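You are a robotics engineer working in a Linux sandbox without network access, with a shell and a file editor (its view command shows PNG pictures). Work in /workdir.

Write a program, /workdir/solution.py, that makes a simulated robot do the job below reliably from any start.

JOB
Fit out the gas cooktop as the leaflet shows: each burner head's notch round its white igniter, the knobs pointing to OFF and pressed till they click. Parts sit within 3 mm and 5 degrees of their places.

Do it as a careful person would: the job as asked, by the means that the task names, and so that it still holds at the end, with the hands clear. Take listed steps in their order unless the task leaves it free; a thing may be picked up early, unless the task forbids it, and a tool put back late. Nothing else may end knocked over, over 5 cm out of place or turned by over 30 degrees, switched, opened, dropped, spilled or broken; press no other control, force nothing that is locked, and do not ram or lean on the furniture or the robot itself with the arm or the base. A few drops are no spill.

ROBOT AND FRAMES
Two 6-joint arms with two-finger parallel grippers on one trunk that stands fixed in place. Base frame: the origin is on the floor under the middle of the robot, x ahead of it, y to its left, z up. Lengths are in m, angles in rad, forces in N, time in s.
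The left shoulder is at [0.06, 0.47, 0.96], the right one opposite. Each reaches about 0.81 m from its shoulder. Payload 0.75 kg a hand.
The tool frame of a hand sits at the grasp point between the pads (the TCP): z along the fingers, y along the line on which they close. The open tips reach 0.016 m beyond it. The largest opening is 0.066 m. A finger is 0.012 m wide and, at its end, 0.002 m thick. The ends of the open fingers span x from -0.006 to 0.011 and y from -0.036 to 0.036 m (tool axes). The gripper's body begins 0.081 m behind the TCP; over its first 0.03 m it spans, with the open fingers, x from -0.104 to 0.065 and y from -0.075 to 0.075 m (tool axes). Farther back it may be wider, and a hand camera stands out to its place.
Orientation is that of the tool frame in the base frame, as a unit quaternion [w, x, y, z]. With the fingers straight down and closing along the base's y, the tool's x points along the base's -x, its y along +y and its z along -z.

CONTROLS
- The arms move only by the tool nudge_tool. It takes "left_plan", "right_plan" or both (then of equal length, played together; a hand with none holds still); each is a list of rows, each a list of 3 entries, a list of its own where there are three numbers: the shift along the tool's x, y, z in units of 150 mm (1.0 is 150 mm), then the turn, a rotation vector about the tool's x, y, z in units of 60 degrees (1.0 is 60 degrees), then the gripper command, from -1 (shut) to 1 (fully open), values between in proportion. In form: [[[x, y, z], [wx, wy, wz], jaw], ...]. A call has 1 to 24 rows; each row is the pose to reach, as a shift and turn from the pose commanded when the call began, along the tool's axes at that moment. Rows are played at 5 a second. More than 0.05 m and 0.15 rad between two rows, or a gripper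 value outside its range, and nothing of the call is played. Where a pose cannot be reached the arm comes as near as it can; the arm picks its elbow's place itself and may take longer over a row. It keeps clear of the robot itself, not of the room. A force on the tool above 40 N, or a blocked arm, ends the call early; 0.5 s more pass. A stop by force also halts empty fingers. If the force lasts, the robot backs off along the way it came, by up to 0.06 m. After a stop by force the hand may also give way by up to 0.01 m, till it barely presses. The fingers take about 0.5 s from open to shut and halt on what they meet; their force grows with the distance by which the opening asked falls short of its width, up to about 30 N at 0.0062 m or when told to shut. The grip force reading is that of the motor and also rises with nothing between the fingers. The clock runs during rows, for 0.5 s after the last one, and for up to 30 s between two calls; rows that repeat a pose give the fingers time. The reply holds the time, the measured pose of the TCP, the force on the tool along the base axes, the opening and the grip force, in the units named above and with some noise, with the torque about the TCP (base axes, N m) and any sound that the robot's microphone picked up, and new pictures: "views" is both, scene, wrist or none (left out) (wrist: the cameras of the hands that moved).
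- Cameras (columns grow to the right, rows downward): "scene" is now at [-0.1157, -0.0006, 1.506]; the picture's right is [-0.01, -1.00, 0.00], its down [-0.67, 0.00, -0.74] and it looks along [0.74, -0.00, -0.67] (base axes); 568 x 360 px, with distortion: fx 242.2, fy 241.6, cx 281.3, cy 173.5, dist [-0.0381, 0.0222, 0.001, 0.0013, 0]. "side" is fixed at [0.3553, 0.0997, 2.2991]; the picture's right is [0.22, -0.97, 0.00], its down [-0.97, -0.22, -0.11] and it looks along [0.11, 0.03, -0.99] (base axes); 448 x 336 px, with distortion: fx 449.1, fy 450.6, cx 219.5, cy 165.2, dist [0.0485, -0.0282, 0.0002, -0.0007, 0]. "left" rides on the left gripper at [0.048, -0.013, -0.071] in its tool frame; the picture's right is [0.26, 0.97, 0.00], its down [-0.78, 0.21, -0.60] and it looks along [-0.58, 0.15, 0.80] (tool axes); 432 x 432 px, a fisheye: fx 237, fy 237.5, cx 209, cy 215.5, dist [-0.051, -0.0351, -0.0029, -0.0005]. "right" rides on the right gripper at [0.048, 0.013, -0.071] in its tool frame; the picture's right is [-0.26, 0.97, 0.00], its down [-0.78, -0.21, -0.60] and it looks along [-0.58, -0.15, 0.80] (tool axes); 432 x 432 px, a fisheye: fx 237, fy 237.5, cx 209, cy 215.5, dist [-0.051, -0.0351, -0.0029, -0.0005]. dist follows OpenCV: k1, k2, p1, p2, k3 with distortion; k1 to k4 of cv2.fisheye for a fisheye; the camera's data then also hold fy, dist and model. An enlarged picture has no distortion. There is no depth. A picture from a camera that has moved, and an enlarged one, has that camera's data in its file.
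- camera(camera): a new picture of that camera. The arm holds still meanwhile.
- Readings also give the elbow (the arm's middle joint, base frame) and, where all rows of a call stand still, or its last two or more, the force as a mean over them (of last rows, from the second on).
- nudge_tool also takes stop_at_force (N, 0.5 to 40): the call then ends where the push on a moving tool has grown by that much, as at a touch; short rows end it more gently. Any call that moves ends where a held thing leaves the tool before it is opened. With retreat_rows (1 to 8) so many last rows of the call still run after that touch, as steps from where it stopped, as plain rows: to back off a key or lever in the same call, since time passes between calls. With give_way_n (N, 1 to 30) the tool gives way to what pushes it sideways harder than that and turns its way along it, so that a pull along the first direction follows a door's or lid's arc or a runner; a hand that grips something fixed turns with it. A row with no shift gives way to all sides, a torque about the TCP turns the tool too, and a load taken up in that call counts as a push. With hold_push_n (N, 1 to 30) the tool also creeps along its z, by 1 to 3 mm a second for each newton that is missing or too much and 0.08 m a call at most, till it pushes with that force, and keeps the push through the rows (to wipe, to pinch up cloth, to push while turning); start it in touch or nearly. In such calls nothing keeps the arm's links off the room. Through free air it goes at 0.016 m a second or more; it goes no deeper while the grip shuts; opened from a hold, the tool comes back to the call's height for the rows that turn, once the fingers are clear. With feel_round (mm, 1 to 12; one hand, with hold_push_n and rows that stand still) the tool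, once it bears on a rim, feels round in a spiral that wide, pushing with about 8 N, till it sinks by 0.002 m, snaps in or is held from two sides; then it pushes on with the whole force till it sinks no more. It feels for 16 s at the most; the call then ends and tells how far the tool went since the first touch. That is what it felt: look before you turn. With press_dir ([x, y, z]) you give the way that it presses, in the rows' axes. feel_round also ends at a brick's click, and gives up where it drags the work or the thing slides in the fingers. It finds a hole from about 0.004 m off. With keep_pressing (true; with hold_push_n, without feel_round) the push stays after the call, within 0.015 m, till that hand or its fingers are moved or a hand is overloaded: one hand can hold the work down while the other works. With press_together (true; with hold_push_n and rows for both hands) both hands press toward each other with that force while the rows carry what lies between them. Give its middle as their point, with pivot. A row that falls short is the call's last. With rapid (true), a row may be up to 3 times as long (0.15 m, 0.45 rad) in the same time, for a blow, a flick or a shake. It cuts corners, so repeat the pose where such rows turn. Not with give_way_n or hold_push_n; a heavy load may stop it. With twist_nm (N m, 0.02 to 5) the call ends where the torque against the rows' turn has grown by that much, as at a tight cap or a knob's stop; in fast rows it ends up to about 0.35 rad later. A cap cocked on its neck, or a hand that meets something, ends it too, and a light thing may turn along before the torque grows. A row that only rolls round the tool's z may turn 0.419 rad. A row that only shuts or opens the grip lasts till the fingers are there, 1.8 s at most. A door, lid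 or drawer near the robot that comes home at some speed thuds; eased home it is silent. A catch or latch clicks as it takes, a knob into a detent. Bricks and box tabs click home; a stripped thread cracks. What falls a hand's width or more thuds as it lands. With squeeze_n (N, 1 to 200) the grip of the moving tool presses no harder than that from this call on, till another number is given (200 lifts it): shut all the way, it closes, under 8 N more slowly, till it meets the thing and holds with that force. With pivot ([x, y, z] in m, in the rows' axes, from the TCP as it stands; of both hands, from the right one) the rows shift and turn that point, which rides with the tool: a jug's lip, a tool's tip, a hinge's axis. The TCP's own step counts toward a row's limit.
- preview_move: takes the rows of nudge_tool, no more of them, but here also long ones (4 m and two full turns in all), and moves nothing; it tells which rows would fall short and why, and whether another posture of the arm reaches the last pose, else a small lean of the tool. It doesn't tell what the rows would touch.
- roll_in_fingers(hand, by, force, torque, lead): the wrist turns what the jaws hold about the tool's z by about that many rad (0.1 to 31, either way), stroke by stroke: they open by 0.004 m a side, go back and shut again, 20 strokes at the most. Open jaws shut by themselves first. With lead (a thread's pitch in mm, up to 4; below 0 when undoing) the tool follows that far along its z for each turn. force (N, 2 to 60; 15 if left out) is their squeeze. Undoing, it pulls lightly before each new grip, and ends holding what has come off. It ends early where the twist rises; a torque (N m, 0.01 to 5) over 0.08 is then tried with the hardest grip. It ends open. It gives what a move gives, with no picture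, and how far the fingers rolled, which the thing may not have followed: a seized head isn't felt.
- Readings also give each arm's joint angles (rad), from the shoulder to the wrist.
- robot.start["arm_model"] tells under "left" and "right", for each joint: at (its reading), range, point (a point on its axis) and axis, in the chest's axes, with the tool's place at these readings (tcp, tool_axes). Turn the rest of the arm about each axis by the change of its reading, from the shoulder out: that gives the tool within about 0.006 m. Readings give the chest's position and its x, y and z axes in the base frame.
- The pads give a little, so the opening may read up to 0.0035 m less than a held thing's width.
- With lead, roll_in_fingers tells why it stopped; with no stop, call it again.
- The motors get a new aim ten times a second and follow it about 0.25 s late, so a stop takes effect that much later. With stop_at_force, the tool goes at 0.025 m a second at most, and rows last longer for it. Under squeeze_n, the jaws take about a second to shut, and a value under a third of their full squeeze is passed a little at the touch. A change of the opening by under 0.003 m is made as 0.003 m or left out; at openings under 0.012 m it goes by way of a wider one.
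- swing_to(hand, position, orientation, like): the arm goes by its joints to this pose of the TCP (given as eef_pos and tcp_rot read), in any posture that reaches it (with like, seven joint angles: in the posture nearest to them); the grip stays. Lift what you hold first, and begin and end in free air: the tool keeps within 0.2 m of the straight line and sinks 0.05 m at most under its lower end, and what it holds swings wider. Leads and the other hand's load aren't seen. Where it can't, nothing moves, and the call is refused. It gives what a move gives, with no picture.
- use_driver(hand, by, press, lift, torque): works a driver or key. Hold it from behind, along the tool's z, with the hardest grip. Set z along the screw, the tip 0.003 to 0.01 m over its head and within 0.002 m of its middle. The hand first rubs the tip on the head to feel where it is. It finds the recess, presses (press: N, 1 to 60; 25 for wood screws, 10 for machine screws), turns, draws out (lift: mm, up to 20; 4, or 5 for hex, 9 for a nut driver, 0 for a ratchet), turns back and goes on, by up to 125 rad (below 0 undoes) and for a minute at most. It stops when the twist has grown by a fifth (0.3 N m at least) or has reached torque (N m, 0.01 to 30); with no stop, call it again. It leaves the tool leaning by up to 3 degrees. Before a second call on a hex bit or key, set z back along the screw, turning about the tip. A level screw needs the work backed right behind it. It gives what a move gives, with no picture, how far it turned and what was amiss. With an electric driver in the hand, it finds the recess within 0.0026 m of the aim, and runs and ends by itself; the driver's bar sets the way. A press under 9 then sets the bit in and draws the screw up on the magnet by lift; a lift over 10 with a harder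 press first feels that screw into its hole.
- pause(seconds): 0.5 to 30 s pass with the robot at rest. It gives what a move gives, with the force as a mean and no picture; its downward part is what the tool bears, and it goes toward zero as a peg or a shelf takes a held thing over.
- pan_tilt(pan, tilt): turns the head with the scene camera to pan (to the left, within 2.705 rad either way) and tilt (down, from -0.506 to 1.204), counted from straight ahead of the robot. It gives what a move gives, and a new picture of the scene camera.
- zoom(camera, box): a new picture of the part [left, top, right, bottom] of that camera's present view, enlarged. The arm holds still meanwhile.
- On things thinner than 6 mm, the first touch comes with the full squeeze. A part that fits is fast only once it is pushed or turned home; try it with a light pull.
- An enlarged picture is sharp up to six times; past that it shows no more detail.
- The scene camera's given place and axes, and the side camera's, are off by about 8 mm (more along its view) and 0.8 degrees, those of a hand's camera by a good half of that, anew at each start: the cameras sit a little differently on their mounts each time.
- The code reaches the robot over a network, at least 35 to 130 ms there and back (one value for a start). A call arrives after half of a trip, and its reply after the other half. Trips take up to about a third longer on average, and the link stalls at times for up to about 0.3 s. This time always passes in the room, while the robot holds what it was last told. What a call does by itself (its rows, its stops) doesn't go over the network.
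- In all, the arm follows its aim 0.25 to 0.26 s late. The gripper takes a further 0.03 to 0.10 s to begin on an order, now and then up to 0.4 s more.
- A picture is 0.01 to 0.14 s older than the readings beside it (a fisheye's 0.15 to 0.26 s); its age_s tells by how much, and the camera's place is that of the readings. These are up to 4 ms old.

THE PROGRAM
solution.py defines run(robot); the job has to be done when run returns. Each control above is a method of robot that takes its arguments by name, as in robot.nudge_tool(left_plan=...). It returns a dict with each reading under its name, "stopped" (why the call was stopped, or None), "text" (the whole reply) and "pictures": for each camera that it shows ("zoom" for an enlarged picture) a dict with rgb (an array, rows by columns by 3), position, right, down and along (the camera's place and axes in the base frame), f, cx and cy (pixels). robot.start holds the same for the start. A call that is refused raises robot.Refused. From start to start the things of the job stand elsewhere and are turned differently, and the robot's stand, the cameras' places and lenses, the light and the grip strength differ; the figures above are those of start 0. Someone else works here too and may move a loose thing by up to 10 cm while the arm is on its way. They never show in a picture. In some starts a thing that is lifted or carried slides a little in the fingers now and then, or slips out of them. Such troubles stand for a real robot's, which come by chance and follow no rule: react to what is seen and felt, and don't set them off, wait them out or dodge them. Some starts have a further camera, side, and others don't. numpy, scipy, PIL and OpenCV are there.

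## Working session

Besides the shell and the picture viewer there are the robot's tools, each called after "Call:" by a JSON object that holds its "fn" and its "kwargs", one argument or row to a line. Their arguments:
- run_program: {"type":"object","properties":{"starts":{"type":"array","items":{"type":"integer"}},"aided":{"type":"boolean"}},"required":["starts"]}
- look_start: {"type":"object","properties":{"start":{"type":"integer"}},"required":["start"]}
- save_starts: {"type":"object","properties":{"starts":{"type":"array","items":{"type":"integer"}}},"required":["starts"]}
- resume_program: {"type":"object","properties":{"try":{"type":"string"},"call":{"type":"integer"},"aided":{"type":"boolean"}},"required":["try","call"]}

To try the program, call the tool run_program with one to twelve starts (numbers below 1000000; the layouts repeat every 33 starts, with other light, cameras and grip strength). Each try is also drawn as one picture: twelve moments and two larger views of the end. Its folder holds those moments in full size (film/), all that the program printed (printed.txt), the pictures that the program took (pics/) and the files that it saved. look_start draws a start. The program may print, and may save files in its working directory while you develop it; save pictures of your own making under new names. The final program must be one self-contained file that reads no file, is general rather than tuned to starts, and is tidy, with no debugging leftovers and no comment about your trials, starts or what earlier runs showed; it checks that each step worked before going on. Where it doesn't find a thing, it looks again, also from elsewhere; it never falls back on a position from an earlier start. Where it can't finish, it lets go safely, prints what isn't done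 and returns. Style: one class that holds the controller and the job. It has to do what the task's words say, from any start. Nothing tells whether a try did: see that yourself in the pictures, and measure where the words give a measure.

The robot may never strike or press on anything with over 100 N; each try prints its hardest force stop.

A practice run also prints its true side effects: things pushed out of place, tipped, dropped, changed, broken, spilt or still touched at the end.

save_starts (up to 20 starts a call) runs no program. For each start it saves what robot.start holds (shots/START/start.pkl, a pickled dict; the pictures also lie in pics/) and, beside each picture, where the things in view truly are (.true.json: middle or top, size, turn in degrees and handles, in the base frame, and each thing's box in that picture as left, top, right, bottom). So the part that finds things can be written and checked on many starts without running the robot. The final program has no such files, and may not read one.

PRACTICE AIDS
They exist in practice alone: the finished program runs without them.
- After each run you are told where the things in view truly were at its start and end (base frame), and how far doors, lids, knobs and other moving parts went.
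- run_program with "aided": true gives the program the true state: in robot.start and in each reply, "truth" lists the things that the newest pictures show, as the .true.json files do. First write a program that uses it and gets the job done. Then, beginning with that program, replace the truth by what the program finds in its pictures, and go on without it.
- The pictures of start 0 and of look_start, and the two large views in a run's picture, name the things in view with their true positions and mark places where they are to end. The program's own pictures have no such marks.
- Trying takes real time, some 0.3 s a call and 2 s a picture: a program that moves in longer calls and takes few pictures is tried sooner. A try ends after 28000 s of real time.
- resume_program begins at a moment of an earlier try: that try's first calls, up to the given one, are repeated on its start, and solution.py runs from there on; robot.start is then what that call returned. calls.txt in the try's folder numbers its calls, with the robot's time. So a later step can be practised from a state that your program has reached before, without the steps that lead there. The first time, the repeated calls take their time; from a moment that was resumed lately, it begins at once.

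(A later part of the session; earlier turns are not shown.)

```bash
cd /workdir && cat src/a_geom.py src/b_vision.py src/c_parts.py
```

```text
"""Fits out a two-burner gas cooktop: drip rings, heads, caps, grates, bezels, knobs."""
from types import SimpleNamespace as Record

import cv2
import numpy as np
from scipy.optimize import least_squares
from scipy.spatial.transform import Rotation

MM = 1e-3
DEG = np.pi / 180
HANDS = ('left', 'right')


# ---------------------------------------------------------------- poses (4 x 4, also in stacks)

def shift(x=0.0, y=0.0, z=0.0):
    x, y, z = np.broadcast_arrays(x, y, z)
    T = np.tile(np.eye(4), x.shape + (1, 1))
    T[..., 0, 3], T[..., 1, 3], T[..., 2, 3] = x, y, z
    return T


def turn(axis, angle):
    i, j = {'x': (1, 2), 'y': (2, 0), 'z': (0, 1)}[axis]
    T = np.tile(np.eye(4), np.shape(angle) + (1, 1))
    T[..., i, i] = T[..., j, j] = np.cos(angle)
    T[..., j, i] = np.sin(angle)
    T[..., i, j] = -np.sin(angle)
    return T


def flat(x, y, z, yaw):
    return shift(x, y, z) @ turn('z', yaw)


def twist(v):
    """Pose from a shift and a rotation vector."""
    T = shift(*v[:3])
    T[:3, :3] = Rotation.from_rotvec(v[3:]).as_matrix()
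    return T


def untwist(T):
    return np.r_[T[:3, 3], Rotation.from_matrix(T[:3, :3]).as_rotvec()]


def gap(A, B):
    """Shift and rotation vector, in the base axes, that lead from pose B to pose A."""
    return np.r_[A[:3, 3] - B[:3, 3], Rotation.from_matrix(A[:3, :3] @ B[:3, :3].T).as_rotvec()]


def nudged(T, v):
    """T moved by a shift and turned in place by a rotation vector, both in the base axes."""
    out = twist(np.r_[0, 0, 0, v[3:]]) @ T
    out[:3, 3] = T[:3, 3] + v[:3]
    return out


def apply(T, points):
    return points @ np.swapaxes(T[..., :3, :3], -1, -2) + T[..., None, :3, 3]


def yaw_of(T):
    return np.arctan2(T[..., 1, 0] - T[..., 0, 1], T[..., 0, 0] + T[..., 1, 1])


def tilt_of(T):
    return np.arccos(np.clip(T[2, 2], -1, 1))


def wrap(angle, period=2 * np.pi):
    return (angle + period / 2) % period - period / 2


def grid(*axes):
    return np.stack(np.meshgrid(*axes, indexing='ij'), -1).reshape(-1, len(axes))


def span(half, step):
    return np.arange(-half, half + step / 2, step)


inv = np.linalg.inv
norm = np.linalg.norm
DOWN = np.diag([-1.0, 1.0, -1.0, 1.0])


def aim(azimuth, lean, roll=0.0):
    """Tool orientation: fingers down, their tips swung by lean toward the azimuth."""
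    return turn('z', azimuth) @ turn('y', -np.asarray(lean)) @ DOWN @ turn('z', roll)


# ---------------------------------------------------------------- the arm

SHOULDER = {'left': np.array([0.06, 0.47, 0.96]), 'right': np.array([0.06, -0.47, 0.96])}
UPPER_ARM, FOREARM, HAND, CRANK = 0.3058, 0.3000, 0.1997, 0.1961
FLANGE = turn('y', -np.pi / 2) @ DOWN
JOINT_LOW = np.array([-1.7, -1.5, 0.33, -2.2, 0.28, -2.95])
JOINT_HIGH = np.array([1.7, 1.18, 2.85, 2.2, 2.1, 2.95])
MAX_OPENING = 0.066


def forward(hand, q):
    q = np.moveaxis(q, -1, 0)
    elbow = shift(*SHOULDER[hand]) @ turn('z', q[0]) @ turn('y', q[1] + CRANK - np.pi / 2) @ shift(UPPER_ARM)
    wrist = elbow @ turn('y', q[2] - CRANK) @ shift(FOREARM)
    return wrist @ turn('x', q[3]) @ turn('y', q[4]) @ turn('x', q[5]) @ FLANGE @ shift(z=HAND)


def inverse(hand, T):
    """Joint angles, elbow up; out of reach, the elbow's angle comes out below its limit."""
    w = T[..., :3, 3] - HAND * T[..., :3, 2] - SHOULDER[hand]
    azimuth, out = np.arctan2(w[..., 1], w[..., 0]), np.hypot(w[..., 0], w[..., 1])
    cos = (out ** 2 + w[..., 2] ** 2 - UPPER_ARM ** 2 - FOREARM ** 2) / (2 * UPPER_ARM * FOREARM)
    bend = np.arccos(np.clip(cos, -1, 1))
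    rise = np.arctan2(w[..., 2], out) + np.arctan2(FOREARM * np.sin(bend), UPPER_ARM + FOREARM * np.cos(bend))
    M = turn('y', rise - bend) @ turn('z', -azimuth) @ T @ FLANGE.T
    return np.stack([azimuth, np.pi / 2 - CRANK - rise, bend + CRANK, np.arctan2(M[..., 1, 0], -M[..., 2, 0]),
                     np.arccos(np.clip(M[..., 0, 0], -1, 1)), np.arctan2(M[..., 0, 1], M[..., 0, 2])], -1)


def joint_room(q):
    """Angle by which the tightest joint stays inside its limits."""
    return np.minimum(q - JOINT_LOW, JOINT_HIGH - q).min(-1)


def joint_lag(q):
    """Angles by which the joints sag under the arm's weight, and by which friction makes them trail."""
    upper, fore = UPPER_ARM * np.sin(q[1] + CRANK), FOREARM * np.sin(q[1] + q[2])
    wrist = turn('y', q[1] + q[2] - np.pi / 2) @ turn('x', q[3])
    fingers = (wrist @ turn('y', q[4]))[:3, 0]
    out, weight = HAND * fingers[0], np.cross(fingers, [0, 0, -1])
    sag = [0, 0.42 + 3.44 * upper + 0.28 * fore + 0.17 * out, -0.26 + 3.04 * fore + 0.51 * out,
           0.33 * weight @ wrist[:3, 0], 0.44 * weight @ wrist[:3, 1] - 0.04, 0]
    reach = upper + fore + out
    friction = [max(0.48 - 0.47 * reach, 0.2), 1.55 * reach - 0.04, 0.25 + 0.55 * (fore + out), 0.19, 0.16, 0.25]
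    return np.array(sag) * DEG, np.array(friction) * DEG


def azimuth_of(hand, point):
    return np.arctan2(point[..., 1] - SHOULDER[hand][1], point[..., 0] - SHOULDER[hand][0])


def distance_of(hand, point):
    return norm(point[..., :2] - SHOULDER[hand][:2], axis=-1)


# ---------------------------------------------------------------- shapes
# A solid is an upright tube or box. An edge sample is a point, a tangent and the way it shows: always, or only
# where it is the outline, of something black or of something glossy.

CREASE, BLACK, GLOSSY = 0, 1, 2


def tube(inner, outer, low, high, x=0.0, y=0.0):
    return np.r_[0, np.array([x, y, inner, outer, low, high]) * MM]


def box(half_x, half_y, low, high, x=0.0, y=0.0):
    return np.r_[1, np.array([x, y, half_x, half_y, low, high]) * MM]


def circle(radius, z, x=0.0, y=0.0, count=48, skip=0.0, shows=CREASE):
    a = skip + (np.arange(count) + 0.5) * (2 * np.pi - 2 * skip) / count
    points = np.c_[x + radius * np.cos(a), y + radius * np.sin(a), np.full(count, z)] * MM
    return np.c_[points, -np.sin(a), np.cos(a), np.zeros(count), np.full(count, shows)]


def line(start, end, count, shows=CREASE):
    start, end = np.array(start) * MM, np.array(end) * MM
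    points = start + (end - start) * (np.arange(count)[:, None] + 0.5) / count
    return np.c_[points, np.tile(np.r_[(end - start) / norm(end - start), shows], (count, 1))]


def black_edges(solid, count):
    """Rims of a black tube, or the long edges of a black box."""
    x, y, a, b, low, high = solid[1:] / MM
    if not solid[0]:
        return np.vstack([circle(r, z, x, y, count, shows=BLACK) for r in (a, b) if r for z in (low, high)])
    along, across = (np.array([a, 0, 0]), np.array([0, b, 0]))[::1 if a > b else -1]
    middles = [np.array([x, y, z]) + side * across for side in (-1, 1) for z in (low, high)]
    return np.vstack([line(m - along, m + along, count, BLACK) for m in middles])


def flanks(radius, low, high, x=0.0, y=0.0, count=24, shows=BLACK):
    """Upright lines all round a cylinder, of which a view keeps those on its outline."""
    feet = circle(radius, low, x, y, count)[:, :3] / MM
    return np.vstack([line(foot, foot + [0, 0, high - low], 4, shows) for foot in feet])


def first_hit(solids, origin, rays):
    """Multiple of each ray at which it first meets one of the solids."""
    rays = np.where(np.abs(rays) < 1e-9, 1e-9, rays)
    square = rays[:, 0] ** 2 + rays[:, 1] ** 2

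    def slab(axis, low, high):
        a, b = (low - origin[axis]) / rays[:, axis], (high - origin[axis]) / rays[:, axis]
        return np.minimum(a, b), np.maximum(a, b)

    def cylinder(x, y, radius):
        middle = ((x - origin[0]) * rays[:, 0] + (y - origin[1]) * rays[:, 1]) / square
        half = middle ** 2 - ((origin[0] - x) ** 2 + (origin[1] - y) ** 2 - radius ** 2) / square
        root = np.sqrt(np.maximum(half, 0))
        return np.where(half > 0, middle - root, np.inf), np.where(half > 0, middle + root, -np.inf)

    nearest = np.full(len(rays), np.inf)
    for is_box, x, y, a, b, low, high in solids:
        enter, leave = slab(2, low, high)
        for lo, hi in [slab(0, x - a, x + a), slab(1, y - b, y + b)] if is_box else [cylinder(x, y, b)]:
            enter, leave = np.maximum(enter, lo), np.minimum(leave, hi)
        if a and not is_box:
            lo, hi = cylinder(x, y, a)
            enter = np.where((enter > lo) & (enter < hi), hi, enter)
        nearest = np.where((enter < leave) & (enter > 0), np.minimum(nearest, enter), nearest)
    return nearest


# ---------------------------------------------------------------- pictures

def camera_pose(picture):
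    u, _, v = np.linalg.svd(np.array([picture['right'], picture['down'], picture['along']]).T)
    T = shift(*picture['position'])
    T[:3, :3] = u @ v
    return T


def make_view(picture, pose):
    rgb = np.asarray(picture['rgb'], np.float32)
    view = Record(pose=pose, focal=np.array([picture['f'], picture.get('fy', picture['f'])]),
                  centre=np.array([picture['cx'], picture['cy']]),
                  fisheye=picture['dist'] if picture.get('model') == 'fisheye' else None,
                  image=cv2.GaussianBlur(rgb, (0, 0), 0.6), valid=np.zeros(rgb.shape[:2], np.uint8))
    view.log = np.log(cv2.GaussianBlur(rgb, (0, 0), 0.9) + 25)
    view.valid[4:-4, 4:-4] = 1
    if view.fisheye is not None:
        rows, columns = np.indices(view.valid.shape)
        view.valid[np.hypot(columns - view.centre[0], rows - view.centre[1]) > 0.92 * view.focal[0]] = 0
    return view


def project(view, points):
    X = (points - view.pose[:3, 3]) @ view.pose[:3, :3]
    if view.fisheye is None:
        return X[..., :2] / np.maximum(X[..., 2:], 1e-3) * view.focal + view.centre
    radius = np.maximum(norm(X[..., :2], axis=-1, keepdims=True), 1e-9)
    angle = np.arctan2(radius, X[..., 2:])
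    bent = angle * np.polyval(np.r_[view.fisheye[::-1], 1], np.minimum(angle, 1.2) ** 2)
    return X[..., :2] / radius * bent * view.focal + view.centre


def sample(image, pixels):
    """Nearest pixels of an image; places outside it take its border."""
    columns = np.clip(pixels[..., 0] + 0.5, 0, image.shape[1] - 1).astype(np.int32)
    rows = np.clip(pixels[..., 1] + 0.5, 0, image.shape[0] - 1).astype(np.int32)
    return image[rows, columns]


def image_normals(view, points, tangents):
    pixels = project(view, points)
    along = project(view, points + 1e-4 * tangents) - pixels
    return pixels, along[:, ::-1] * [-1, 1] / np.maximum(norm(along, axis=1, keepdims=True), 1e-9)


def visible_edges(view, shape, T, others=(), edges=None):
    """Edge samples of a shape at pose T that the view can show, each with the sign of the brightness step
    along its normal (0 if unknown). Others are pairs of solids and pose that may stand in the way."""
    edges = shape.edges if edges is None else edges
    points, tangents = apply(T, edges[:, :3]), edges[:, 3:6] @ T[:3, :3].T
    pixels, normals = image_normals(view, points, tangents)
    keep = sample(view.valid, pixels) > 0
    edges, points, tangents, pixels, normals = (a[keep] for a in (edges, points, tangents, pixels, normals))
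    eye = view.pose[:3, 3]
    side = np.cross(points - eye, tangents)
    side /= np.maximum(norm(side, axis=1, keepdims=True), 1e-12)
    gain = ((project(view, points + 1e-4 * side) - pixels) * normals).sum(1, keepdims=True) / 1e-4
    side /= np.where(np.abs(gain) < 1e-6, 1e-6, gain)

    def hits(solids, pose, offsets):
        rays = np.vstack([points - eye + k * side for k in offsets]) @ pose[:3, :3]
        return first_hit(solids, (eye - pose[:3, 3]) @ pose[:3, :3], rays).reshape(len(offsets), -1)

    keep = hits(shape.solids, T, (-0.2, 0.2)).max(0) > 0.995
    for solids, pose in others:
        keep &= hits(solids, pose, (-2.0, 2.0)).min(0) > 0.985
    far_back, back, front, far_front = hits(shape.outlined, T, (-1.5, -0.1, 0.1, 1.5)) < 3
    keep &= (edges[:, 6] == CREASE) | ((back != front) & (back == far_back) & (front == far_front))
    return np.c_[edges[:, :6], np.where(edges[:, 6] == BLACK, np.where(back, 1, -1), 0)][keep]


def find_steps(view, pixels, normals, signs, reach):
    """Offset along each normal to the brightness or colour step nearby, and the trust in it."""
    offsets = np.arange(-reach - 1.5, reach + 1.51, 0.5)
    grid = (pixels[:, None] + normals[:, None] * offsets[:, None]).astype(np.float32)
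    values = cv2.remap(view.image, grid[..., 0], grid[..., 1], cv2.INTER_CUBIC, borderMode=cv2.BORDER_REPLICATE)
    slope = (values[:, 4:] - values[:, :-4]) / 2
    size = np.where(signs[:, None] * slope.sum(2) < 0, 0, norm(slope, axis=2) / np.sqrt(3))
    before, here, after = size[:, :-2], size[:, 1:-1], size[:, 2:]
    offsets = offsets[3:-3]
    peaks = np.where((here >= before) & (here > after), here, 0)
    best = np.arange(len(pixels)), np.argmax(np.sqrt(peaks) * np.exp(-0.6 * (offsets / reach) ** 2), axis=1)
    bulge = np.minimum(before[best] - 2 * here[best] + after[best], -1e-6)
    fine = 0.5 * np.clip(0.5 * (before[best] - after[best]) / bulge, -1, 1)
    return offsets[best[1]] + fine, np.clip(peaks[best] / 4 - 1, 0, 1)


def track(view, choose_edges, start, prior, spread, reaches=(6, 4, 3, 2, 2)):
    """Pose at which a shape's edges lie on the picture's. Spread is the prior's uncertainty, along and about the
    shape's axes. Support is the share of edge samples found within a pixel."""
    T, fit = start, Record(pose=start, support=0.0, count=0, weight=np.zeros((6, 6)))
    stiffness = np.diag(1 / np.square(spread))
    for index, reach in enumerate(reaches):
        if index % 2 == 0:
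            edges = choose_edges(T)
        if len(edges) < 8:
            return fit
        pixels, normals = image_normals(view, apply(T, edges[:, :3]), edges[:, 3:6] @ T[:3, :3].T)
        offsets, trust = find_steps(view, pixels, normals, edges[:, 6], reach)
        J = np.stack([((project(view, apply(T @ twist(1e-5 * e), edges[:, :3])) - pixels) * normals).sum(1) / 1e-5
                      for e in np.eye(6)], 1)
        drift, change = untwist(inv(prior) @ T), np.zeros(6)
        for scale in np.array([0.6, 0.4, 0.25, 0.25]) * reach:
            w = trust / (1 + ((offsets - J @ change) / scale) ** 2) ** 2
            w *= 4 / max(1.0, w.sum() / 40)
            weight = J.T @ (J * w[:, None])
            change = np.linalg.solve(weight + stiffness, J.T @ (w * offsets) - stiffness @ drift)
        T = T @ twist(change)
        found = (np.abs(offsets - J @ change) < 1.0) * trust
        fit = Record(pose=T, support=found.mean(), count=found.sum(), weight=weight)
    return fit


def sweep(view, edges, poses, half_width, enough=0.7):
    """Mean contrast across the edges, for each of many poses of their shape."""
    edges = edges[np.abs(edges[:, 5]) < 0.5]
    if len(edges) < 4:
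        return np.zeros(len(poses))
    edges = edges[np.linspace(0, len(edges) - 1, min(len(edges), 90)).astype(int)]
    across = np.c_[edges[:, 4], -edges[:, 3], np.zeros(len(edges))] * half_width
    scores = []
    for chunk in np.array_split(poses, len(poses) // 2000 + 1):
        a, b = (project(view, apply(chunk, edges[:, :3] + k * across)) for k in (-1, 1))
        step = sample(view.log, b) - sample(view.log, a)
        contrast = np.where(edges[:, 6] == 0, norm(step, axis=2), step.sum(2) * edges[:, 6] / np.sqrt(3))
        scores.append((np.clip(contrast / enough, -1, 1) * sample(view.valid, a)).mean(1))
    return np.concatenate(scores)


# ---------------------------------------------------------------- the things, in mm
# The cooktop's origin is the middle of its plate; x points away from the knobs, y toward the large burner.
# A part's origin is the middle of its foot; x points along a head's notch and a knob's white line.

TABLE = 0.74
PLATE = 46
BURNERS = {'large': (28.7, 118.6), 'small': (28.7, -118.6)}
STEMS = ((-99.9, 45.2), (-99.9, -45.2))
LEG = 78.35
CORNERS = [(1, 1), (-1, 1), (-1, -1), (1, -1)]


def cooktop_shape():
    sockets = [tube(5.8, 9.06, 0, 3.45, x + a * LEG, y + b * LEG) for x, y in BURNERS.values() for a, b in CORNERS]
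    black = sockets + [tube(0, 10.7, 0, 4.4, x, y) for x, y in STEMS]
    solids = black + [box(135, 230, -PLATE, 0)] + [tube(0, 3, 0, 21.5, x, y) for x, y in STEMS]
    edges = [black_edges(solid, 20) for solid in black]
    rim = [(135 * a, 230 * b, 0) for a, b in CORNERS]
    edges += [line(rim[i - 1], rim[i], 16) for i in range(4)]
    for (x, y), radius in zip(BURNERS.values(), (29, 24)):
        solids += [tube(0, 34, 0, 4, x, y), tube(11.7, radius, 0, 15.5, x, y), tube(0, 2, 0, 28.5, x + 4.5 - radius, y)]
    return Record(name='cooktop', solids=solids, outlined=black, edges=np.vstack(edges))


def part_shape(name, solids, edges, face, holds, **more):
    """Face: points on its top. Mark: the edges that tell its turn. Period: the turn after which it is the same,
    0 if round. Pegs: the points that have to meet their holes. Depth: how far they sink in."""
    shape = Record(name=name, solids=solids, outlined=solids, face=face[:, :3], mark=None, period=0.0, brass=False,
                   pegs=np.zeros((1, 3)), radius=max(np.hypot(s[1], s[2]) + s[4] for s in solids),
                   height=max(s[6] for s in solids), holds=np.array([h[0] for h in holds]),
                   effort=np.array([h[1] for h in holds]))
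    vars(shape).update(more)
    shape.plain = np.vstack(edges)
    shape.edges = shape.plain if shape.mark is None else np.vstack([shape.plain, shape.mark])
    return shape


def pinch(point, orientation):
    """Tool pose that has the point between the pads, 5 mm from the tips."""
    return shift(*np.array(point) * MM) @ orientation @ shift(-0.003, 0, -0.011)


def disc_holds(lowest, avoid=()):
    """Holds across the diameter, with the tips no lower than that, each with a cost."""
    holds = []
    for azimuth in np.arange(0, 360, 15):
        if any(abs(wrap(azimuth + 90 - angle, 180)) < 25 for angle in avoid):
            continue
        for lean in np.array([-18, -9, 0, 9, 17, 24, 30, 35, 40]) * DEG:
            z = lowest + 5 * (np.cos(lean) + abs(np.sin(lean)))
            holds.append((pinch((0, 0, z), aim(azimuth * DEG, lean)), 6 * lean ** 2 + 3 * max(0, -lean)))
    return holds


def ring_shape():
    solids = [tube(34.8, 53, 1.3, 3.3), tube(52, 55, 3.3, 5), tube(55, 58, 5, 9), tube(58, 61, 9, 12.5),
              tube(60.9, 64, 12.5, 14)]
    edges = [circle(64, 14, count=64, shows=GLOSSY), circle(64, 12.5, count=64, shows=GLOSSY), circle(60.9, 14),
             circle(34.8, 3.3, shows=GLOSSY), circle(34.8, 1.3, shows=GLOSSY)]
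    holds = [(turn('z', azimuth * DEG) @ pinch((-60.3, 0, 10), aim(0, 27 * DEG, roll * DEG)), 0.0)
             for azimuth in np.arange(0, 360, 15) for roll in (-90, 90)]
    return part_shape('drip ring', solids, edges, circle(46, 3.3, count=12), holds, width=0.003, opening=0.022,
                      squeeze=30, depth=0.005, clear=0.028)


def head_shape(size, radius):
    solids = [tube(14.1, radius, 17.4, 24), tube(0, radius, 9.6, 17.4), tube(0, 11, 0, 9.6)]
    edges = [circle(radius, 24), circle(14.1, 24), circle(14.1, 17.4), circle(7.55, 17.4, count=32),
             circle(radius, 9.6, shows=GLOSSY)]
    notch = [(radius - 0.3, 4, 24), (radius - 7.9, 4, 24), (radius - 7.9, -4, 24), (radius - 0.3, -4, 24)]
    return part_shape(size + ' burner head', solids, edges, circle(19, 24, count=12), disc_holds(12.5, [0]),
                      mark=np.vstack([line(a, b, 6) for a, b in zip(notch, notch[1:])]), period=2 * np.pi, brass=True,
                      width=2 * radius * MM, opening=MAX_OPENING, squeeze=20, depth=0.0096, clear=0.013)


def cap_shape(size, radius):
    rims = [(radius, 7), (radius, 9.2), (radius - 3, 11.5), (radius - 11, 13.5)]
    solids = [tube(0, r, low, high) for (_, low), (r, high) in zip(rims, rims[1:])] + [tube(0, 13.5, 0, 7)]
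    edges = [circle(r, z, count=64, shows=GLOSSY) for r, z in rims]
    return part_shape(size + ' burner cap', solids, edges, circle(radius - 6, 12, count=12), disc_holds(4.5),
                      width=2 * radius * MM, opening=MAX_OPENING, squeeze=14, depth=0.0066, clear=0.007)


def grate_shape():
    frame = [box(82.2, 3.85, 37.4, 45.5, 0, side * LEG) for side in (1, -1)]
    frame += [box(3.85, 82.2, 37.4, 45.5, side * LEG, 0) for side in (1, -1)]
    prongs = [box(29.5, 3.07, 42.1, 51, side * 52.1, 0) for side in (1, -1)]
    prongs += [box(3.07, 29.5, 42.1, 51, 0, side * 52.1) for side in (1, -1)]
    legs = [tube(0, 4.17, 0, 37.4, a * LEG, b * LEG) for a, b in CORNERS]
    edges = [black_edges(bar, 14) for bar in frame] + [black_edges(bar, 8) for bar in prongs]
    edges += [black_edges(leg, 8) for leg in legs] + [flanks(4.17, 0, 37.4, a * LEG, b * LEG) for a, b in CORNERS]
    face = np.array([(a * x, b * y, 44) for a, b in CORNERS for x, y in ((LEG, 40), (40, LEG), (50, 0), (0, 50))])
    holds = [(turn('z', quarter * np.pi / 2) @ pinch((-out, 0, 46), aim(0, lean * DEG)), 6 * (lean * DEG) ** 2 + cost)
             for quarter in range(4) for out, cost in ((31, 0), (45, 1)) for lean in (0, 9, 17, 24, 30, 35, 40)]
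    return part_shape('grate', frame + prongs + legs, edges, face * MM, holds, period=np.pi / 2, radius=0.116,
                      pegs=np.array([(a * LEG, b * LEG, 0) for a, b in CORNERS]) * MM, width=0.006, opening=0.026,
                      squeeze=200, depth=0.0035, clear=0.004)


def bezel_shape():
    edges = [circle(23.2, 7.8), circle(11.25, 8), circle(11.25, 0, count=16, shows=GLOSSY)]
    return part_shape('bezel', [tube(11.25, 23.2, 0, 8)], edges, circle(17, 8, count=12), disc_holds(1.2),
                      width=0.046, opening=0.062, squeeze=14, depth=0.005, clear=0.030)


def knob_shape():
    edges = [circle(16.9, 22.8, shows=GLOSSY), circle(18, 0, shows=GLOSSY)]
    stripe = [(15, 1.75, 24.5), (1.7, 1.75, 24.5), (1.7, -1.75, 24.5), (15, -1.75, 24.5)]
    mark = np.vstack([line(a, b, count) for a, b, count in zip(stripe, stripe[1:], (10, 2, 10))])
    return part_shape('knob', [tube(0, 16.9, 0, 22.8), tube(0, 18, 0, 1)], edges, circle(10, 24, count=12),
                      disc_holds(9, [0]), mark=mark, period=2 * np.pi, width=0.035, opening=0.052, squeeze=200,
                      depth=0.02, clear=0.022, height=0.025)


COOKTOP, RING, GRATE, BEZEL, KNOB = cooktop_shape(), ring_shape(), grate_shape(), bezel_shape(), knob_shape()
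HEADS = {'large': head_shape('large', 29), 'small': head_shape('small', 24)}
CAPS = {'large': cap_shape('large', 30), 'small': cap_shape('small', 25)}
LEAFLET = [box(120, 270, -PLATE, 225, 275, 0)]

# The leaflet's steps: the part, and its place as x, y, z and turn on the cooktop.
STEPS = ([(RING, (*BURNERS[size], 0, 0)) for size in BURNERS]
         + [(HEADS[size], (*BURNERS[size], 6, 180)) for size in BURNERS]
         + [(CAPS[size], (*BURNERS[size], 24, 0)) for size in BURNERS]
         + [(GRATE, (*BURNERS[size], 0, 0)) for size in BURNERS]
         + [(BEZEL, (*stem, 0, 0)) for stem in STEMS] + [(KNOB, (*stem, 8, 0)) for stem in STEMS])

# A finger, from the line on which the tips meet: its pointed end and its root, as convex hulls.
FINGER = [np.array([(8, 0, 16), (-2, 0, 16), (8, 1.6, 16), (-2, 1.6, 16), (17, 21.5, -28), (-25, 6, -50),
                    (10, 3, -35), (-20, 30, -50)]) * MM,
          np.array([(16, 3, -30), (16, 32, -30), (22, 3, -40), (22, 32, -40), (20, 3, -60), (20, 45, -60),
                    (-35, 6, -66), (-35, 45, -66)]) * MM]


def finger_points(opening):
    """Points all through the hulls of both fingers, in the tool frame."""
    share = np.linspace(0, 1, 6)[:, None, None, None]
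    filled = [(hull[:, None] * share + hull * (1 - share)).reshape(-1, 3) for hull in FINGER]
    return [(points + [0, opening / 2, 0]) * [1, side, 1] for points in filled for side in (1, -1)]


def finger_edges(opening):
    edges = []
    for side in (1, -1):
        y = opening / 2 / MM - 0.1
        back, tip, far = (8, side * (y + 1.6), 15.8), (8, side * y, 15.8), (-1.9, side * y, 15.8)
        outline = np.vstack([line((15.1, side * (y + 17.6), -20), back, 20), line(tip, far, 12),
                             line(far, (-21.6, side * (y + 5.5), -40), 20)])
        outline[:, 6] = side
        edges.append(outline)
    return np.vstack(edges)


def hand_points(opening):
    """Points on the outside of the fingers, and on the gripper's body with its camera."""
    fingers = [(x, side * (opening / 2 / MM + y), z) for side in (1, -1)
               for z, xs, ys in ((16, (-2, 3, 8), (0, 1.6)), (6, (-5, 10), (0, 6)), (-10, (-11, 13), (2, 13)),
                                 (-30, (-18, 18), (4, 30)), (-60, (-28, 22), (4, 45))) for x in xs for y in ys]
    body = [(x, y, z) for x in (-104, -60, -20, 20) for y in (-75, -40, 0, 40, 75) for z in (-81, -111)
            if x > -100 or abs(y) < 50]
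    body += [(x, y, z) for x, z in ((40, -64), (66, -78)) for y in (-30, -10, 10, 30)]
    return np.array(fingers) * MM, np.array(body) * MM
```

```bash
cd /workdir && cat src/d_move.py src/e_see.py
```

```text
class Setback(Exception):
    """A step went otherwise than planned; the job looks again and plans anew."""


class CooktopFitter:
    """Drives both arms by what the cameras show, and works through the leaflet's steps."""

    def __init__(self, robot):
        self.robot = robot
        self.reading = robot.start
        self.command = {hand: self.read_pose(hand) for hand in HANDS}
        self.target = dict(self.command)
        self.heading = {hand: np.zeros(6) for hand in HANDS}
        self.jaw = dict.fromkeys(HANDS, MAX_OPENING)
        self.parked = dict.fromkeys(HANDS, False)
        self.offsets = {hand: np.zeros(6) for hand in HANDS}
        self.mount = {}
        self.scene = self.scene_fix = None
        self.hob = None
        self.table = None
        self.parts = [Record(shape=shape, pose=None, fitted=False) for shape, _ in STEPS]
        self.held = None

    # ------------------------------------------------------------ readings and motion

    def call(self, control, **arguments):
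        reply = getattr(self.robot, control)(**arguments)
        if 'left_eef_pos' in reply:
            self.reading = reply
        return reply

    def read_pose(self, hand):
        T = shift(*self.reading[hand + '_eef_pos'])
        T[:3, :3] = Rotation.from_quat(np.roll(self.reading[hand + '_tcp_rot'], -1)).as_matrix()
        return T

    def opening(self, hand):
        return self.reading[hand + '_opening']

    @staticmethod
    def rejoint(hand, T, offsets):
        """The pose that the tool takes when these angles are added to its joints."""
        q = inverse(hand, T)
        return forward(hand, q + offsets) @ inv(forward(hand, q)) @ T

    def tool(self, hand):
        """Where the tool truly is."""
        return self.rejoint(hand, self.read_pose(hand), self.offsets[hand])

    def order_for(self, hand, before, T):
        """The pose to command so that the tool goes on from one true pose to the next, against sag and friction."""
        start, q = inverse(hand, np.array([before, T]))
        self.heading[hand] = np.clip(self.heading[hand] + (q - start) / (0.06 * DEG), -1, 1)
        sag, friction = joint_lag(q)
        return self.rejoint(hand, T, self.heading[hand] * friction - sag - self.offsets[hand])

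    def play(self, hand, poses, opening=None, **options):
        """Takes the tool through the poses, with rows between them where they lie far apart."""
        if opening is not None:
            self.jaw[hand] = opening
        self.parked[hand] = False
        rows = []
        for pose in poses:
            before, step = self.target[hand], gap(pose, self.target[hand])
            count = int(max(norm(step[:3]) / 0.04, norm(step[3:]) / 0.12)) + 1
            for share in np.arange(1, count + 1) / count:
                T = nudged(before, step * share)
                rows += self.bridge(rows[-1] if rows else self.command[hand], self.order_for(hand, self.target[hand], T))
                self.target[hand] = T
        jaw = float(np.clip(2 * self.jaw[hand] / MAX_OPENING - 1, -1, 1))
        for first in range(0, len(rows), 24):
            steps = [untwist(inv(self.command[hand]) @ row) for row in rows[first:first + 24]]
            plan = [[(s[:3] / 0.15).tolist(), (s[3:] / (60 * DEG)).tolist(), jaw] for s in steps]
            reply = self.call('nudge_tool', **{hand + '_plan': plan}, **options)
            self.command[hand] = rows[first + len(steps) - 1]
            if reply['stopped'] or 'reach' in reply['text'] or 'commanded pose is now' in reply['text']:
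                self.command[hand], self.target[hand] = self.read_pose(hand), self.tool(hand)
                raise Setback(reply['stopped'] or 'a pose was out of reach')
        return reply

    @staticmethod
    def bridge(before, pose):
        """Rows from one commanded pose to the next, none of them too long."""
        step = gap(pose, before)
        count = int(max(norm(step[:3]) / 0.049, norm(step[3:]) / 0.147)) + 1
        return [nudged(before, step * (i + 1) / count) for i in range(count)]

    def set_jaw(self, hand, opening, **options):
        self.play(hand, [self.target[hand]] * 2, opening, **options)

    def glide(self, hand, way, step=0.005, **options):
        """Moves the tool by a shift in the base axes, in short rows."""
        shares = np.linspace(0, 1, int(norm(way) / step) + 2)[1:]
        return self.play(hand, list(shift(*np.outer(way, shares)) @ self.target[hand]), **options)

    def rise(self, hand, height):
        """Straight up by so much, and back toward the shoulder as far as the reach demands."""
        here = self.target[hand]
        back = np.arange(0, 0.08, 0.002)
        azimuth = azimuth_of(hand, here[:3, 3])
        ways = np.c_[-back * np.cos(azimuth), -back * np.sin(azimuth), np.full(len(back), height)]
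        self.glide(hand, ways[np.argmax(inverse(hand, shift(*ways.T) @ here)[:, 2] > 0.29)], 0.012)

    def travel(self, hand, T, opening=None):
        """Takes the empty hand to T by its joints, high enough to pass over everything."""
        ends = inverse(hand, np.array([self.target[hand], T]))
        heights, points = self.height_map(margin=0.012), np.vstack(hand_points(MAX_OPENING))
        count = int(np.abs(ends[1] - ends[0]).max() / 0.12) + 2
        line_of = np.linspace(0, 1, count + 1)[:, None]
        for lift in np.arange(0, 0.4, 0.025):
            raised = ends - [0, lift, 0, 0, 0, 0]
            path = forward(hand, raised[0] + (raised[1] - raised[0]) * line_of)
            if self.clearance(heights, path, points).min() > 0.025:
                break
        self.play(hand, ([path[0]] if lift else []) + list(path) + [T] * 3, opening)

    def park(self, hand):
        if not self.parked[hand]:
            self.travel(hand, self.parking_pose(hand))
            self.parked[hand] = True

    @staticmethod
    def parking_pose(hand):
        return shift(*SHOULDER[hand]) @ turn('z', 0.5 if hand == 'left' else 0.08) @ shift(0.27, 0, 0.09) @ DOWN

    def swing_home(self, hand):
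        """Parks the arm from free air by an absolute move, after which its commanded pose is known for certain."""
        T, mirror = self.parking_pose(hand), -1 if hand == 'left' else 1
        q = inverse(hand, T)
        reply = self.call('swing_to', hand=hand, position=T[:3, 3].tolist(),
                          orientation=np.roll(Rotation.from_matrix(T[:3, :3]).as_quat(), 1).tolist(),
                          like=[mirror * q[0], q[1], 0.0, q[2], mirror * q[3], q[4], mirror * q[5]])
        self.command[hand] = self.read_pose(hand) if reply['stopped'] else T
        self.target[hand] = self.tool(hand)
        self.parked[hand] = not reply['stopped']

    def miss(self, hand, T, points):
        """How far these points of the tool frame are from where they would be at pose T."""
        return apply(self.tool(hand), points) - apply(T, points)

    def settle(self, hand, T, points, tolerance, headroom=0.01, tries=6):
        """Comes down onto T from so far above. The joints stick, so each gets a run-up from the same side
        every time, which makes the error repeat; it is taken off the next approach."""
        goal = T
        for attempt in range(tries):
            way = shift(z=np.linspace(headroom, 0, int(headroom / 0.005) + 2)) @ goal
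            above, q = inverse(hand, way[[0, -1]])
            side = np.where(np.abs(above - q) > 0.2 * DEG, np.sign(above - q), [1, -1, -1, 1, 1, 1])
            self.play(hand, [way[0], self.rejoint(hand, way[0], side * 0.5 * DEG), *way])
            error = self.miss(hand, T, points)
            sideways = norm(error[:, :2], axis=1).max()
            if sideways < tolerance * (1 + 0.12 * attempt) and np.abs(error[:, 2]).max() < 0.0025 + tolerance:
                return True
            change = gap(T, self.tool(hand)) * (0.8 if sideways > 0.002 else 0.5)
            change[2] = np.clip(change[2] * 0.7, -0.002, 0.006)
            goal = nudged(goal, change)
        return False

    # ------------------------------------------------------------ the model of the table

    def front_frame(self):
        """The cooktop's pose, with x away from the robot whichever way round it stands."""
        return self.hob @ turn('z', 0.0 if self.hob[0, 0] > 0 else np.pi)

    def pose_of(self, part):
        return self.hob @ part.pose if part.fitted else part.pose

    def obstacles(self, without=None):
        return [(COOKTOP.solids, self.hob), (LEAFLET, self.front_frame())] + [
            (part.shape.solids, self.pose_of(part)) for part in self.parts
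            if part is not without and part.pose is not None and not (self.held and part is self.held.part)]

    def height_map(self, margin, without=None):
        """Top of whatever stands within the margin of each 2 mm cell; x from 0 to 1.1 m, y from -0.7 to 1.1 m."""
        heights = np.full((900, 550), self.hob[2, 3] - PLATE * MM, np.float32)
        heights[:, :90] = 0.84
        outlines = []
        for solids, T in self.obstacles(without):
            for is_box, x, y, a, b, _, high in solids:
                outline = np.array([(a * i, b * j, 0) for i, j in CORNERS]) if is_box else circle(b / MM, 0)[:, :3]
                loops = [outline] + ([outline * a / b] if a and not is_box else [])
                outlines.append((T[2, 3] + high, [apply(T, loop + [x, y, 0])[:, :2] for loop in loops]))
        for top, loops in sorted(outlines, key=lambda item: item[0]):
            cv2.fillPoly(heights, [((loop + [0, 0.7]) * 8000).astype(np.int32) for loop in loops], float(top), shift=4)
        size = 2 * int(margin / 0.002) + 1
        return cv2.dilate(heights, cv2.getStructuringElement(cv2.MORPH_ELLIPSE, (size, size)))

    @staticmethod
    def clearance(heights, poses, points):
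        """Least height of the points over the map, for each pose."""
        P = apply(poses, points)
        return (P[..., 2] - sample(heights, (P[..., :2] + [0, 0.7]) * 500)).min(-1)

    # ------------------------------------------------------------ the head camera

    def scene_view(self):
        """The whole table as one sharp picture, put together from four enlarged ones."""
        if self.scene is None:
            self.scene = self.call('pan_tilt', pan=0.23, tilt=0.8)['pictures']['scene']
        whole = make_view(self.scene, camera_pose(self.scene))
        corners = project(whole, grid([0.2, 0.92], [-0.52, 0.9], [TABLE]))
        low, high = np.maximum(corners.min(0), 0), np.minimum(corners.max(0), np.array(whole.valid.shape[::-1]) - 1)
        scale = 700 / self.scene['f']
        centre, size = (whole.centre - low) * scale, ((high - low) * scale).astype(int)
        mosaic = np.zeros((size[1], size[0], 3), np.uint8)
        for corner in grid([0, 0.48], [0, 0.48]):
            box_pixels = np.r_[low + corner * (high - low), low + (corner + 0.52) * (high - low)]
            tile = self.call('zoom', camera='scene', box=box_pixels.round().astype(int).tolist())['pictures']['zoom']
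            ratio = 700 / tile['f']
            warp = np.c_[np.eye(2) * ratio, centre - ratio * np.array([tile['cx'], tile['cy']])]
            cv2.warpAffine(np.asarray(tile['rgb'], np.uint8), warp, tuple(size.tolist()), mosaic, cv2.INTER_LINEAR,
                           cv2.BORDER_TRANSPARENT)
        view = make_view(dict(rgb=mosaic, f=700, cx=centre[0], cy=centre[1]), camera_pose(tile))
        view.blue = view.log[..., 2] - (view.log[..., 0] + view.log[..., 1]) / 2
        around = sample(view.blue, project(view, grid(np.linspace(0.36, 0.8, 40), np.linspace(-0.35, 0.7, 80), [TABLE])))
        view.blue -= np.percentile(around, 35)
        return view

    def hob_edges(self, view, T):
        """What shows of the cooktop at pose T, with the parts on it and in the hand in the way."""
        others = [(part.shape.solids, T @ part.pose) for part in self.parts if part.fitted]
        return visible_edges(view, COOKTOP, T, others + getattr(view, 'in_hand', []))

    def find_hob(self, view):
        """Looks for the cooktop anywhere in the head camera's view."""
        level = TABLE + PLATE * MM
        places = grid(np.arange(0.38, 0.8, 0.008), np.arange(-0.15, 0.45, 0.008), np.arange(0, 180, 3) * DEG)
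        rim = np.array([(x * a, y * b, 0) for x, y in ((120, 215), (120, 100), (120, 0), (0, 215)) for a, b in CORNERS])
        inner, outer = rim * MM, (rim + 45 * np.sign(rim) * (np.abs(rim) > 110)) * MM
        steel = np.clip(view.blue / 0.25, 0, 1)
        scores = np.concatenate([
            sample(steel, project(view, apply(T, inner))).mean(1) - sample(steel, project(view, apply(T, outer))).mean(1)
            for T in (flat(c[:, 0], c[:, 1], level, c[:, 2]) for c in np.array_split(places, 40))])
        x, y, yaw = places[np.argmax(scores)]
        near = grid(span(0.036, 0.003), span(0.027, 0.003), span(6, 1) * DEG)
        fits = []
        for side in (0, np.pi):
            poses = flat(x + near[:, 0], y + near[:, 1], level, yaw + side + near[:, 2])
            scores = sweep(view, self.hob_edges(view, poses[len(poses) // 2]), poses, 0.002)
            fits += [track(view, lambda T: self.hob_edges(view, T), poses[i], poses[i], [0.02] * 3 + [0.03] * 3,
                           (4, 4, 3, 2, 2, 2)) for i in np.argsort(-scores)[:2]]
        best = max(fits, key=lambda fit: fit.count)
        if best.support < 0.4:
            raise Setback('the cooktop is not to be seen')
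        return best.pose

    def best_turn(self, view, shape, T):
        """T turned so that the shape's mark lies on the picture's."""
        if shape.mark is None:
            return T
        poses = T @ turn('z', np.arange(0, 360, 3) * DEG)
        mark = np.c_[shape.mark[:, :6], np.zeros(len(shape.mark))]
        return poses[np.argmax(sweep(view, mark, poses, 0.0015, 2.0))]

    def candidates(self, view, shape, level, others):
        """Places at that level where the head camera's view shows something like the shape, with their fits."""
        step = 0.003 if shape is GRATE else 0.002
        yaws = np.arange(0, 90, 3) * DEG if shape is GRATE else [0.0]
        stuff = view.blue < -0.12 if shape.brass else view.blue > 0.14
        peaks = []
        for x, y in grid(np.arange(0.26, 0.9, 0.12), np.arange(-0.44, 0.9, 0.12)):
            places = grid(x + span(0.06, step), y + span(0.06, step), yaws)
            local = apply(inv(self.hob), np.c_[places[:, :2], np.zeros(len(places))])
            on_hob = (np.abs(local[:, 0]) < 0.135) & (np.abs(local[:, 1]) < 0.23)
            places = places[on_hob == (level > self.hob[2, 3] - 0.01)]
            poses = flat(places[:, 0], places[:, 1], level, places[:, 2])
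            poses = poses[sample(stuff, project(view, apply(poses, shape.face))).mean(1) > 0.65]
            if len(poses):
                edges = visible_edges(view, shape, flat(x, y, level, 0), edges=shape.plain)
                scores = sweep(view, edges, poses, 0.002)
                for _ in range(3):
                    peaks.append((scores.max(), poses[np.argmax(scores)]))
                    scores[norm(poses[:, :2, 3] - peaks[-1][1][:2, 3], axis=1) < 0.02] = -1
        fits = []
        for score, T in sorted(peaks, key=lambda peak: -peak[0]):
            if score < 0.2 or len(fits) == 7:
                break
            if any(norm(T[:2, 3] - fit.pose[:2, 3]) < 0.015 for fit in fits):
                continue
            if len(visible_edges(view, shape, T, others)) < 0.5 * len(visible_edges(view, shape, T)):
                continue
            for reaches in ((3, 2), (2, 2)):
                T = self.best_turn(view, shape, T)
                fit = track(view, lambda T: visible_edges(view, shape, T, others), T, T,
                            [0.005, 0.005, 0.0005, 0.002, 0.002, 0.1], reaches)
                T = fit.pose
            fit.shape, fit.score = shape, fit.support + 0.5 * sweep(view, visible_edges(view, shape, T), T[None], 0.002)[0]
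            fits.append(fit)
        return fits

    def survey(self):
        """Finds the cooktop and all loose parts with the head camera, the arms out of the way."""
        view = self.scene_view()
        seen = self.find_hob(view)
        level = TABLE + PLATE * MM if self.hob is None else self.hob[2, 3]
        upright = flat(*seen[:2, 3], level, yaw_of(seen))
        if self.hob is not None:
            upright = self.scene_fix @ seen
            upright = flat(*upright[:2, 3], level, yaw_of(upright))
        self.hob, self.scene_fix = upright, upright @ inv(seen)
        view.pose = self.scene_fix @ view.pose
        loose = [part for part in self.parts if not part.fitted]
        for part in loose:
            part.pose = None
        others, shapes = self.obstacles(), {part.shape.name: part.shape for part in loose}.values()
        fits = [fit for shape in shapes for fit in self.candidates(view, shape, level - PLATE * MM, others)]
        self.found = fits
        for fit in sorted(fits, key=lambda fit: -fit.score):
            taken = any(part.pose is not None and norm(part.pose[:2, 3] - fit.pose[:2, 3])
                        < 0.9 * max(min(part.shape.radius, 0.03), min(fit.shape.radius, 0.03)) + 0.01 for part in loose)
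            free = [part for part in loose if part.shape is fit.shape and part.pose is None]
            if free and not taken and fit.score > 0.7:
                free[0].pose = fit.pose
        outline = [apply(T, shape.edges[:, :3]) for shape, T in [(COOKTOP, self.hob)] + [
            (part.shape, part.pose) for part in loose if part.pose is not None]]
        if self.table is None:
            self.table = cv2.convexHull(((np.vstack(outline)[:, :2] + [0, 0.7]) * 500).astype(np.int32))

    # ------------------------------------------------------------ the hand cameras

    def hand_view(self, hand, picture=None, reading=None):
        """The hand camera's view, with the fingers blanked out."""
        picture = picture or self.call('camera', camera=hand)['pictures'][hand]
        tool = self.rejoint(hand, self.read_pose(hand) if reading is None else reading, self.offsets[hand])
        view = make_view(picture, tool @ self.mount[hand])
        view.tool, view.in_hand = tool, []
        fingers = np.zeros_like(view.valid)
        for points in finger_points(self.opening(hand)):
            cv2.fillConvexPoly(fingers, cv2.convexHull(project(view, apply(tool, points)).astype(np.int32)), 1)
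        view.valid &= 1 - cv2.dilate(fingers, np.ones((7, 7), np.uint8))
        return view

    def find_mount(self, hand, shots):
        """Place of the camera on the gripper, from the outline of the open fingers."""
        picture, reading = shots[0]
        view = make_view(dict(picture, rgb=np.mean([shot[0]['rgb'] for shot in shots], 0)),
                         inv(reading) @ camera_pose(picture))
        edges, poses = finger_edges(self.opening(hand)), shift(*grid(*[span(0.0165, 0.0015)] * 3).T)
        normals = image_normals(view, edges[:, :3], edges[:, 3:6])[1] * 3 * edges[:, 6:]
        pixels, grey = project(view, apply(poses, edges[:, :3])), view.log.mean(2)
        contrast = np.clip(sample(grey, pixels + normals) - sample(grey, pixels - normals), -0.7, 0.7).mean(1)
        fit = track(view, lambda T: edges, poses[np.argmax(contrast)], np.eye(4), [0.01] * 6)
        self.mount[hand] = inv(fit.pose) @ view.pose if fit.support > 0.6 else view.pose

    def spot_hob(self, view):
        """The cooktop in the view of a hand camera whose direction is not yet known well."""
        angles = grid(span(8.4, 0.6), span(8.4, 0.6), span(9, 1.5)) * DEG
        turns = np.tile(np.eye(4), (len(angles), 1, 1))
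        turns[:, :3, :3] = Rotation.from_rotvec(angles).as_matrix()
        poses = view.pose @ turns @ inv(view.pose) @ self.hob
        scores = sweep(view, self.hob_edges(view, self.hob), poses, 0.002)
        return max((track(view, lambda T: self.hob_edges(view, T), poses[i], poses[i], [0.02] * 3 + [0.1] * 3,
                          (8, 6, 6, 4, 3, 2, 2)) for i in np.argsort(-scores)[:3]), key=lambda fit: fit.count)

    def calibrate(self):
        """The joint readings are off by fixed angles. Finds them from views of the cooktop in several postures."""
        sightings = []
        for hand in HANDS:
            azimuth, distance = azimuth_of(hand, self.hob[:3, 3]), distance_of(hand, self.hob[:3, 3])
            shots = []
            for aside, back, z, lean, yaw, roll in ((-0.1, 0.0, 0.93, -0.1, 0, -1.1), (-0.2, 0.08, 0.91, 0.25, 0.45, 0),
                                                    (0, 0.2, 0.89, 0.5, 0, 0.2), (0.2, 0.1, 0.91, 0.25, -0.45, 0),
                                                    (0.08, 0.02, 0.93, 0, 0, 1.1)):
                backs, leans = grid(np.arange(-0.1, 0.45, 0.01), np.arange(-0.2, 0.7, 0.05)).T
                poses = flat(*SHOULDER[hand][:2], z, azimuth + aside) @ shift(distance - backs) @ aim(yaw, leans, roll)
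                cost = np.abs(backs - back) + 0.3 * np.abs(leans - lean) + (joint_room(inverse(hand, poses)) < 0.1)
                self.travel(hand, poses[np.argmin(cost)])
                shots.append((self.call('camera', camera=hand)['pictures'][hand], self.read_pose(hand)))
            self.park(hand)
            self.find_mount(hand, shots)
            for picture, reading in shots:
                view = self.hand_view(hand, picture, reading)
                fit = self.spot_hob(view)
                if fit.support > 0.7 and fit.count > 50:
                    spread = inv(fit.weight) + np.diag(np.square([0.0007] * 3 + [0.002] * 3))
                    sightings.append((HANDS.index(hand), reading, inv(reading) @ fit.pose, np.linalg.cholesky(spread)))

        def residuals(x):
            hob, offsets = self.hob @ flat(*x[:4]), x[4:].reshape(2, 6)
            misses = [np.linalg.solve(spread, untwist(inv(self.rejoint(HANDS[i], reading, offsets[i]) @ seen) @ hob))
                      for i, reading, seen, spread in sightings]
            return np.r_[np.ravel(misses), x / ([0.02, 0.02, 0.01, 0.05] + [0.02, 0.01, 0.01, 0.08, 0.02, 0.08] * 2)]

        if min(sum(s[0] == i for s in sightings) for i in (0, 1)) < 2:
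            raise Setback('a hand camera does not show the cooktop')
        x = least_squares(residuals, np.zeros(16), loss='soft_l1', x_scale=0.01).x
        self.offsets = dict(zip(HANDS, x[4:].reshape(2, 6)))
        change = self.hob @ flat(*x[:4]) @ inv(self.hob)
        self.hob, self.scene_fix = change @ self.hob, change @ self.scene_fix
        for part in self.parts:
            if part.pose is not None:
                part.pose = change @ part.pose

    def locate_hob(self, view):
        """The cooktop's pose as this view shows it."""
        spread = [0.004, 0.004, 0.002, 0.004, 0.004, 0.015]
        fit = track(view, lambda T: self.hob_edges(view, T), self.hob, self.hob, spread)
        if fit.support < 0.75:
            near = grid(span(0.021, 0.0015), span(0.021, 0.0015), span(4.5, 0.75) * DEG)
            poses = self.hob @ flat(near[:, 0], near[:, 1], 0, near[:, 2])
            T = poses[np.argmax(sweep(view, self.hob_edges(view, self.hob), poses, 0.0015))]
            fit = max(fit, track(view, lambda T: self.hob_edges(view, T), T, T, spread), key=lambda f: f.support)
        if fit.support < 0.55:
            raise Setback('the cooktop is not where it was')
        self.hob = flat(*fit.pose[:2, 3], self.hob[2, 3], yaw_of(fit.pose))
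        return fit

    def locate_part(self, view, part, expected, wide, tilt=0.004):
        """Fit of a part that rests within so far of the expected pose."""
        shape = part.shape
        others = [(solids, T) for solids, T in self.obstacles(part)
                  if solids is not LEAFLET and norm(T[:2, 3] - expected[:2, 3]) < 0.3]
        near = grid(span(wide, 0.0015), span(wide, 0.0015), span(6, 1.5) * DEG if shape is GRATE else [0.0])
        poses = expected @ flat(near[:, 0], near[:, 1], 0, near[:, 2])
        T = poses[np.argmax(sweep(view, visible_edges(view, shape, expected, others, shape.plain), poses, 0.002))]
        spread = [0.01, 0.01, 0.002, tilt, tilt, 0.1]
        if shape.mark is not None:
            T = track(view, lambda T: visible_edges(view, shape, T, others, shape.plain), T, T, spread, (5, 3)).pose
            T = self.best_turn(view, shape, T)
        prior = expected @ flat(0, 0, 0, yaw_of(inv(expected) @ T))
        return track(view, lambda T: visible_edges(view, shape, T, others), T, prior, spread, (5, 4, 3, 2, 2))

    def locate_held(self, view):
        """Fit of the part in the fingers; it may have swung about the line on which they close."""
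        shape, grip = self.held.part.shape, self.held.grip
        expected = view.tool @ grip
        pivots = grid(span(24, 3) * DEG, span(0.006, 0.002), span(0.004, 0.002))
        pad = view.tool @ shift(0.003, 0, 0.011)
        poses = pad @ shift(pivots[:, 1], 0, pivots[:, 2]) @ turn('y', pivots[:, 0]) @ inv(pad) @ expected
        scores = sweep(view, visible_edges(view, shape, expected), poses, 0.0015) - 0.1 * np.abs(pivots[:, 0])
        spread = [0.002, 0.002, 0.0015, 0.03, 0.03, 0.03]
        others = [(solids, T) for solids, T in self.obstacles() if norm(T[:2, 3] - expected[:2, 3]) < 0.2]
        fits = [track(view, lambda T: visible_edges(view, shape, T, others), T, T, spread, (8, 6, 4, 3, 2, 2))
                for T in (expected, poses[np.argmax(scores)])]
        fit = fits[1] if fits[1].support > fits[0].support + 0.05 else fits[0]
        if fit.support > 0.45:
            self.held.grip = inv(view.tool) @ fit.pose
        view.in_hand = [(shape.solids, view.tool @ self.held.grip)]
        return fit
```

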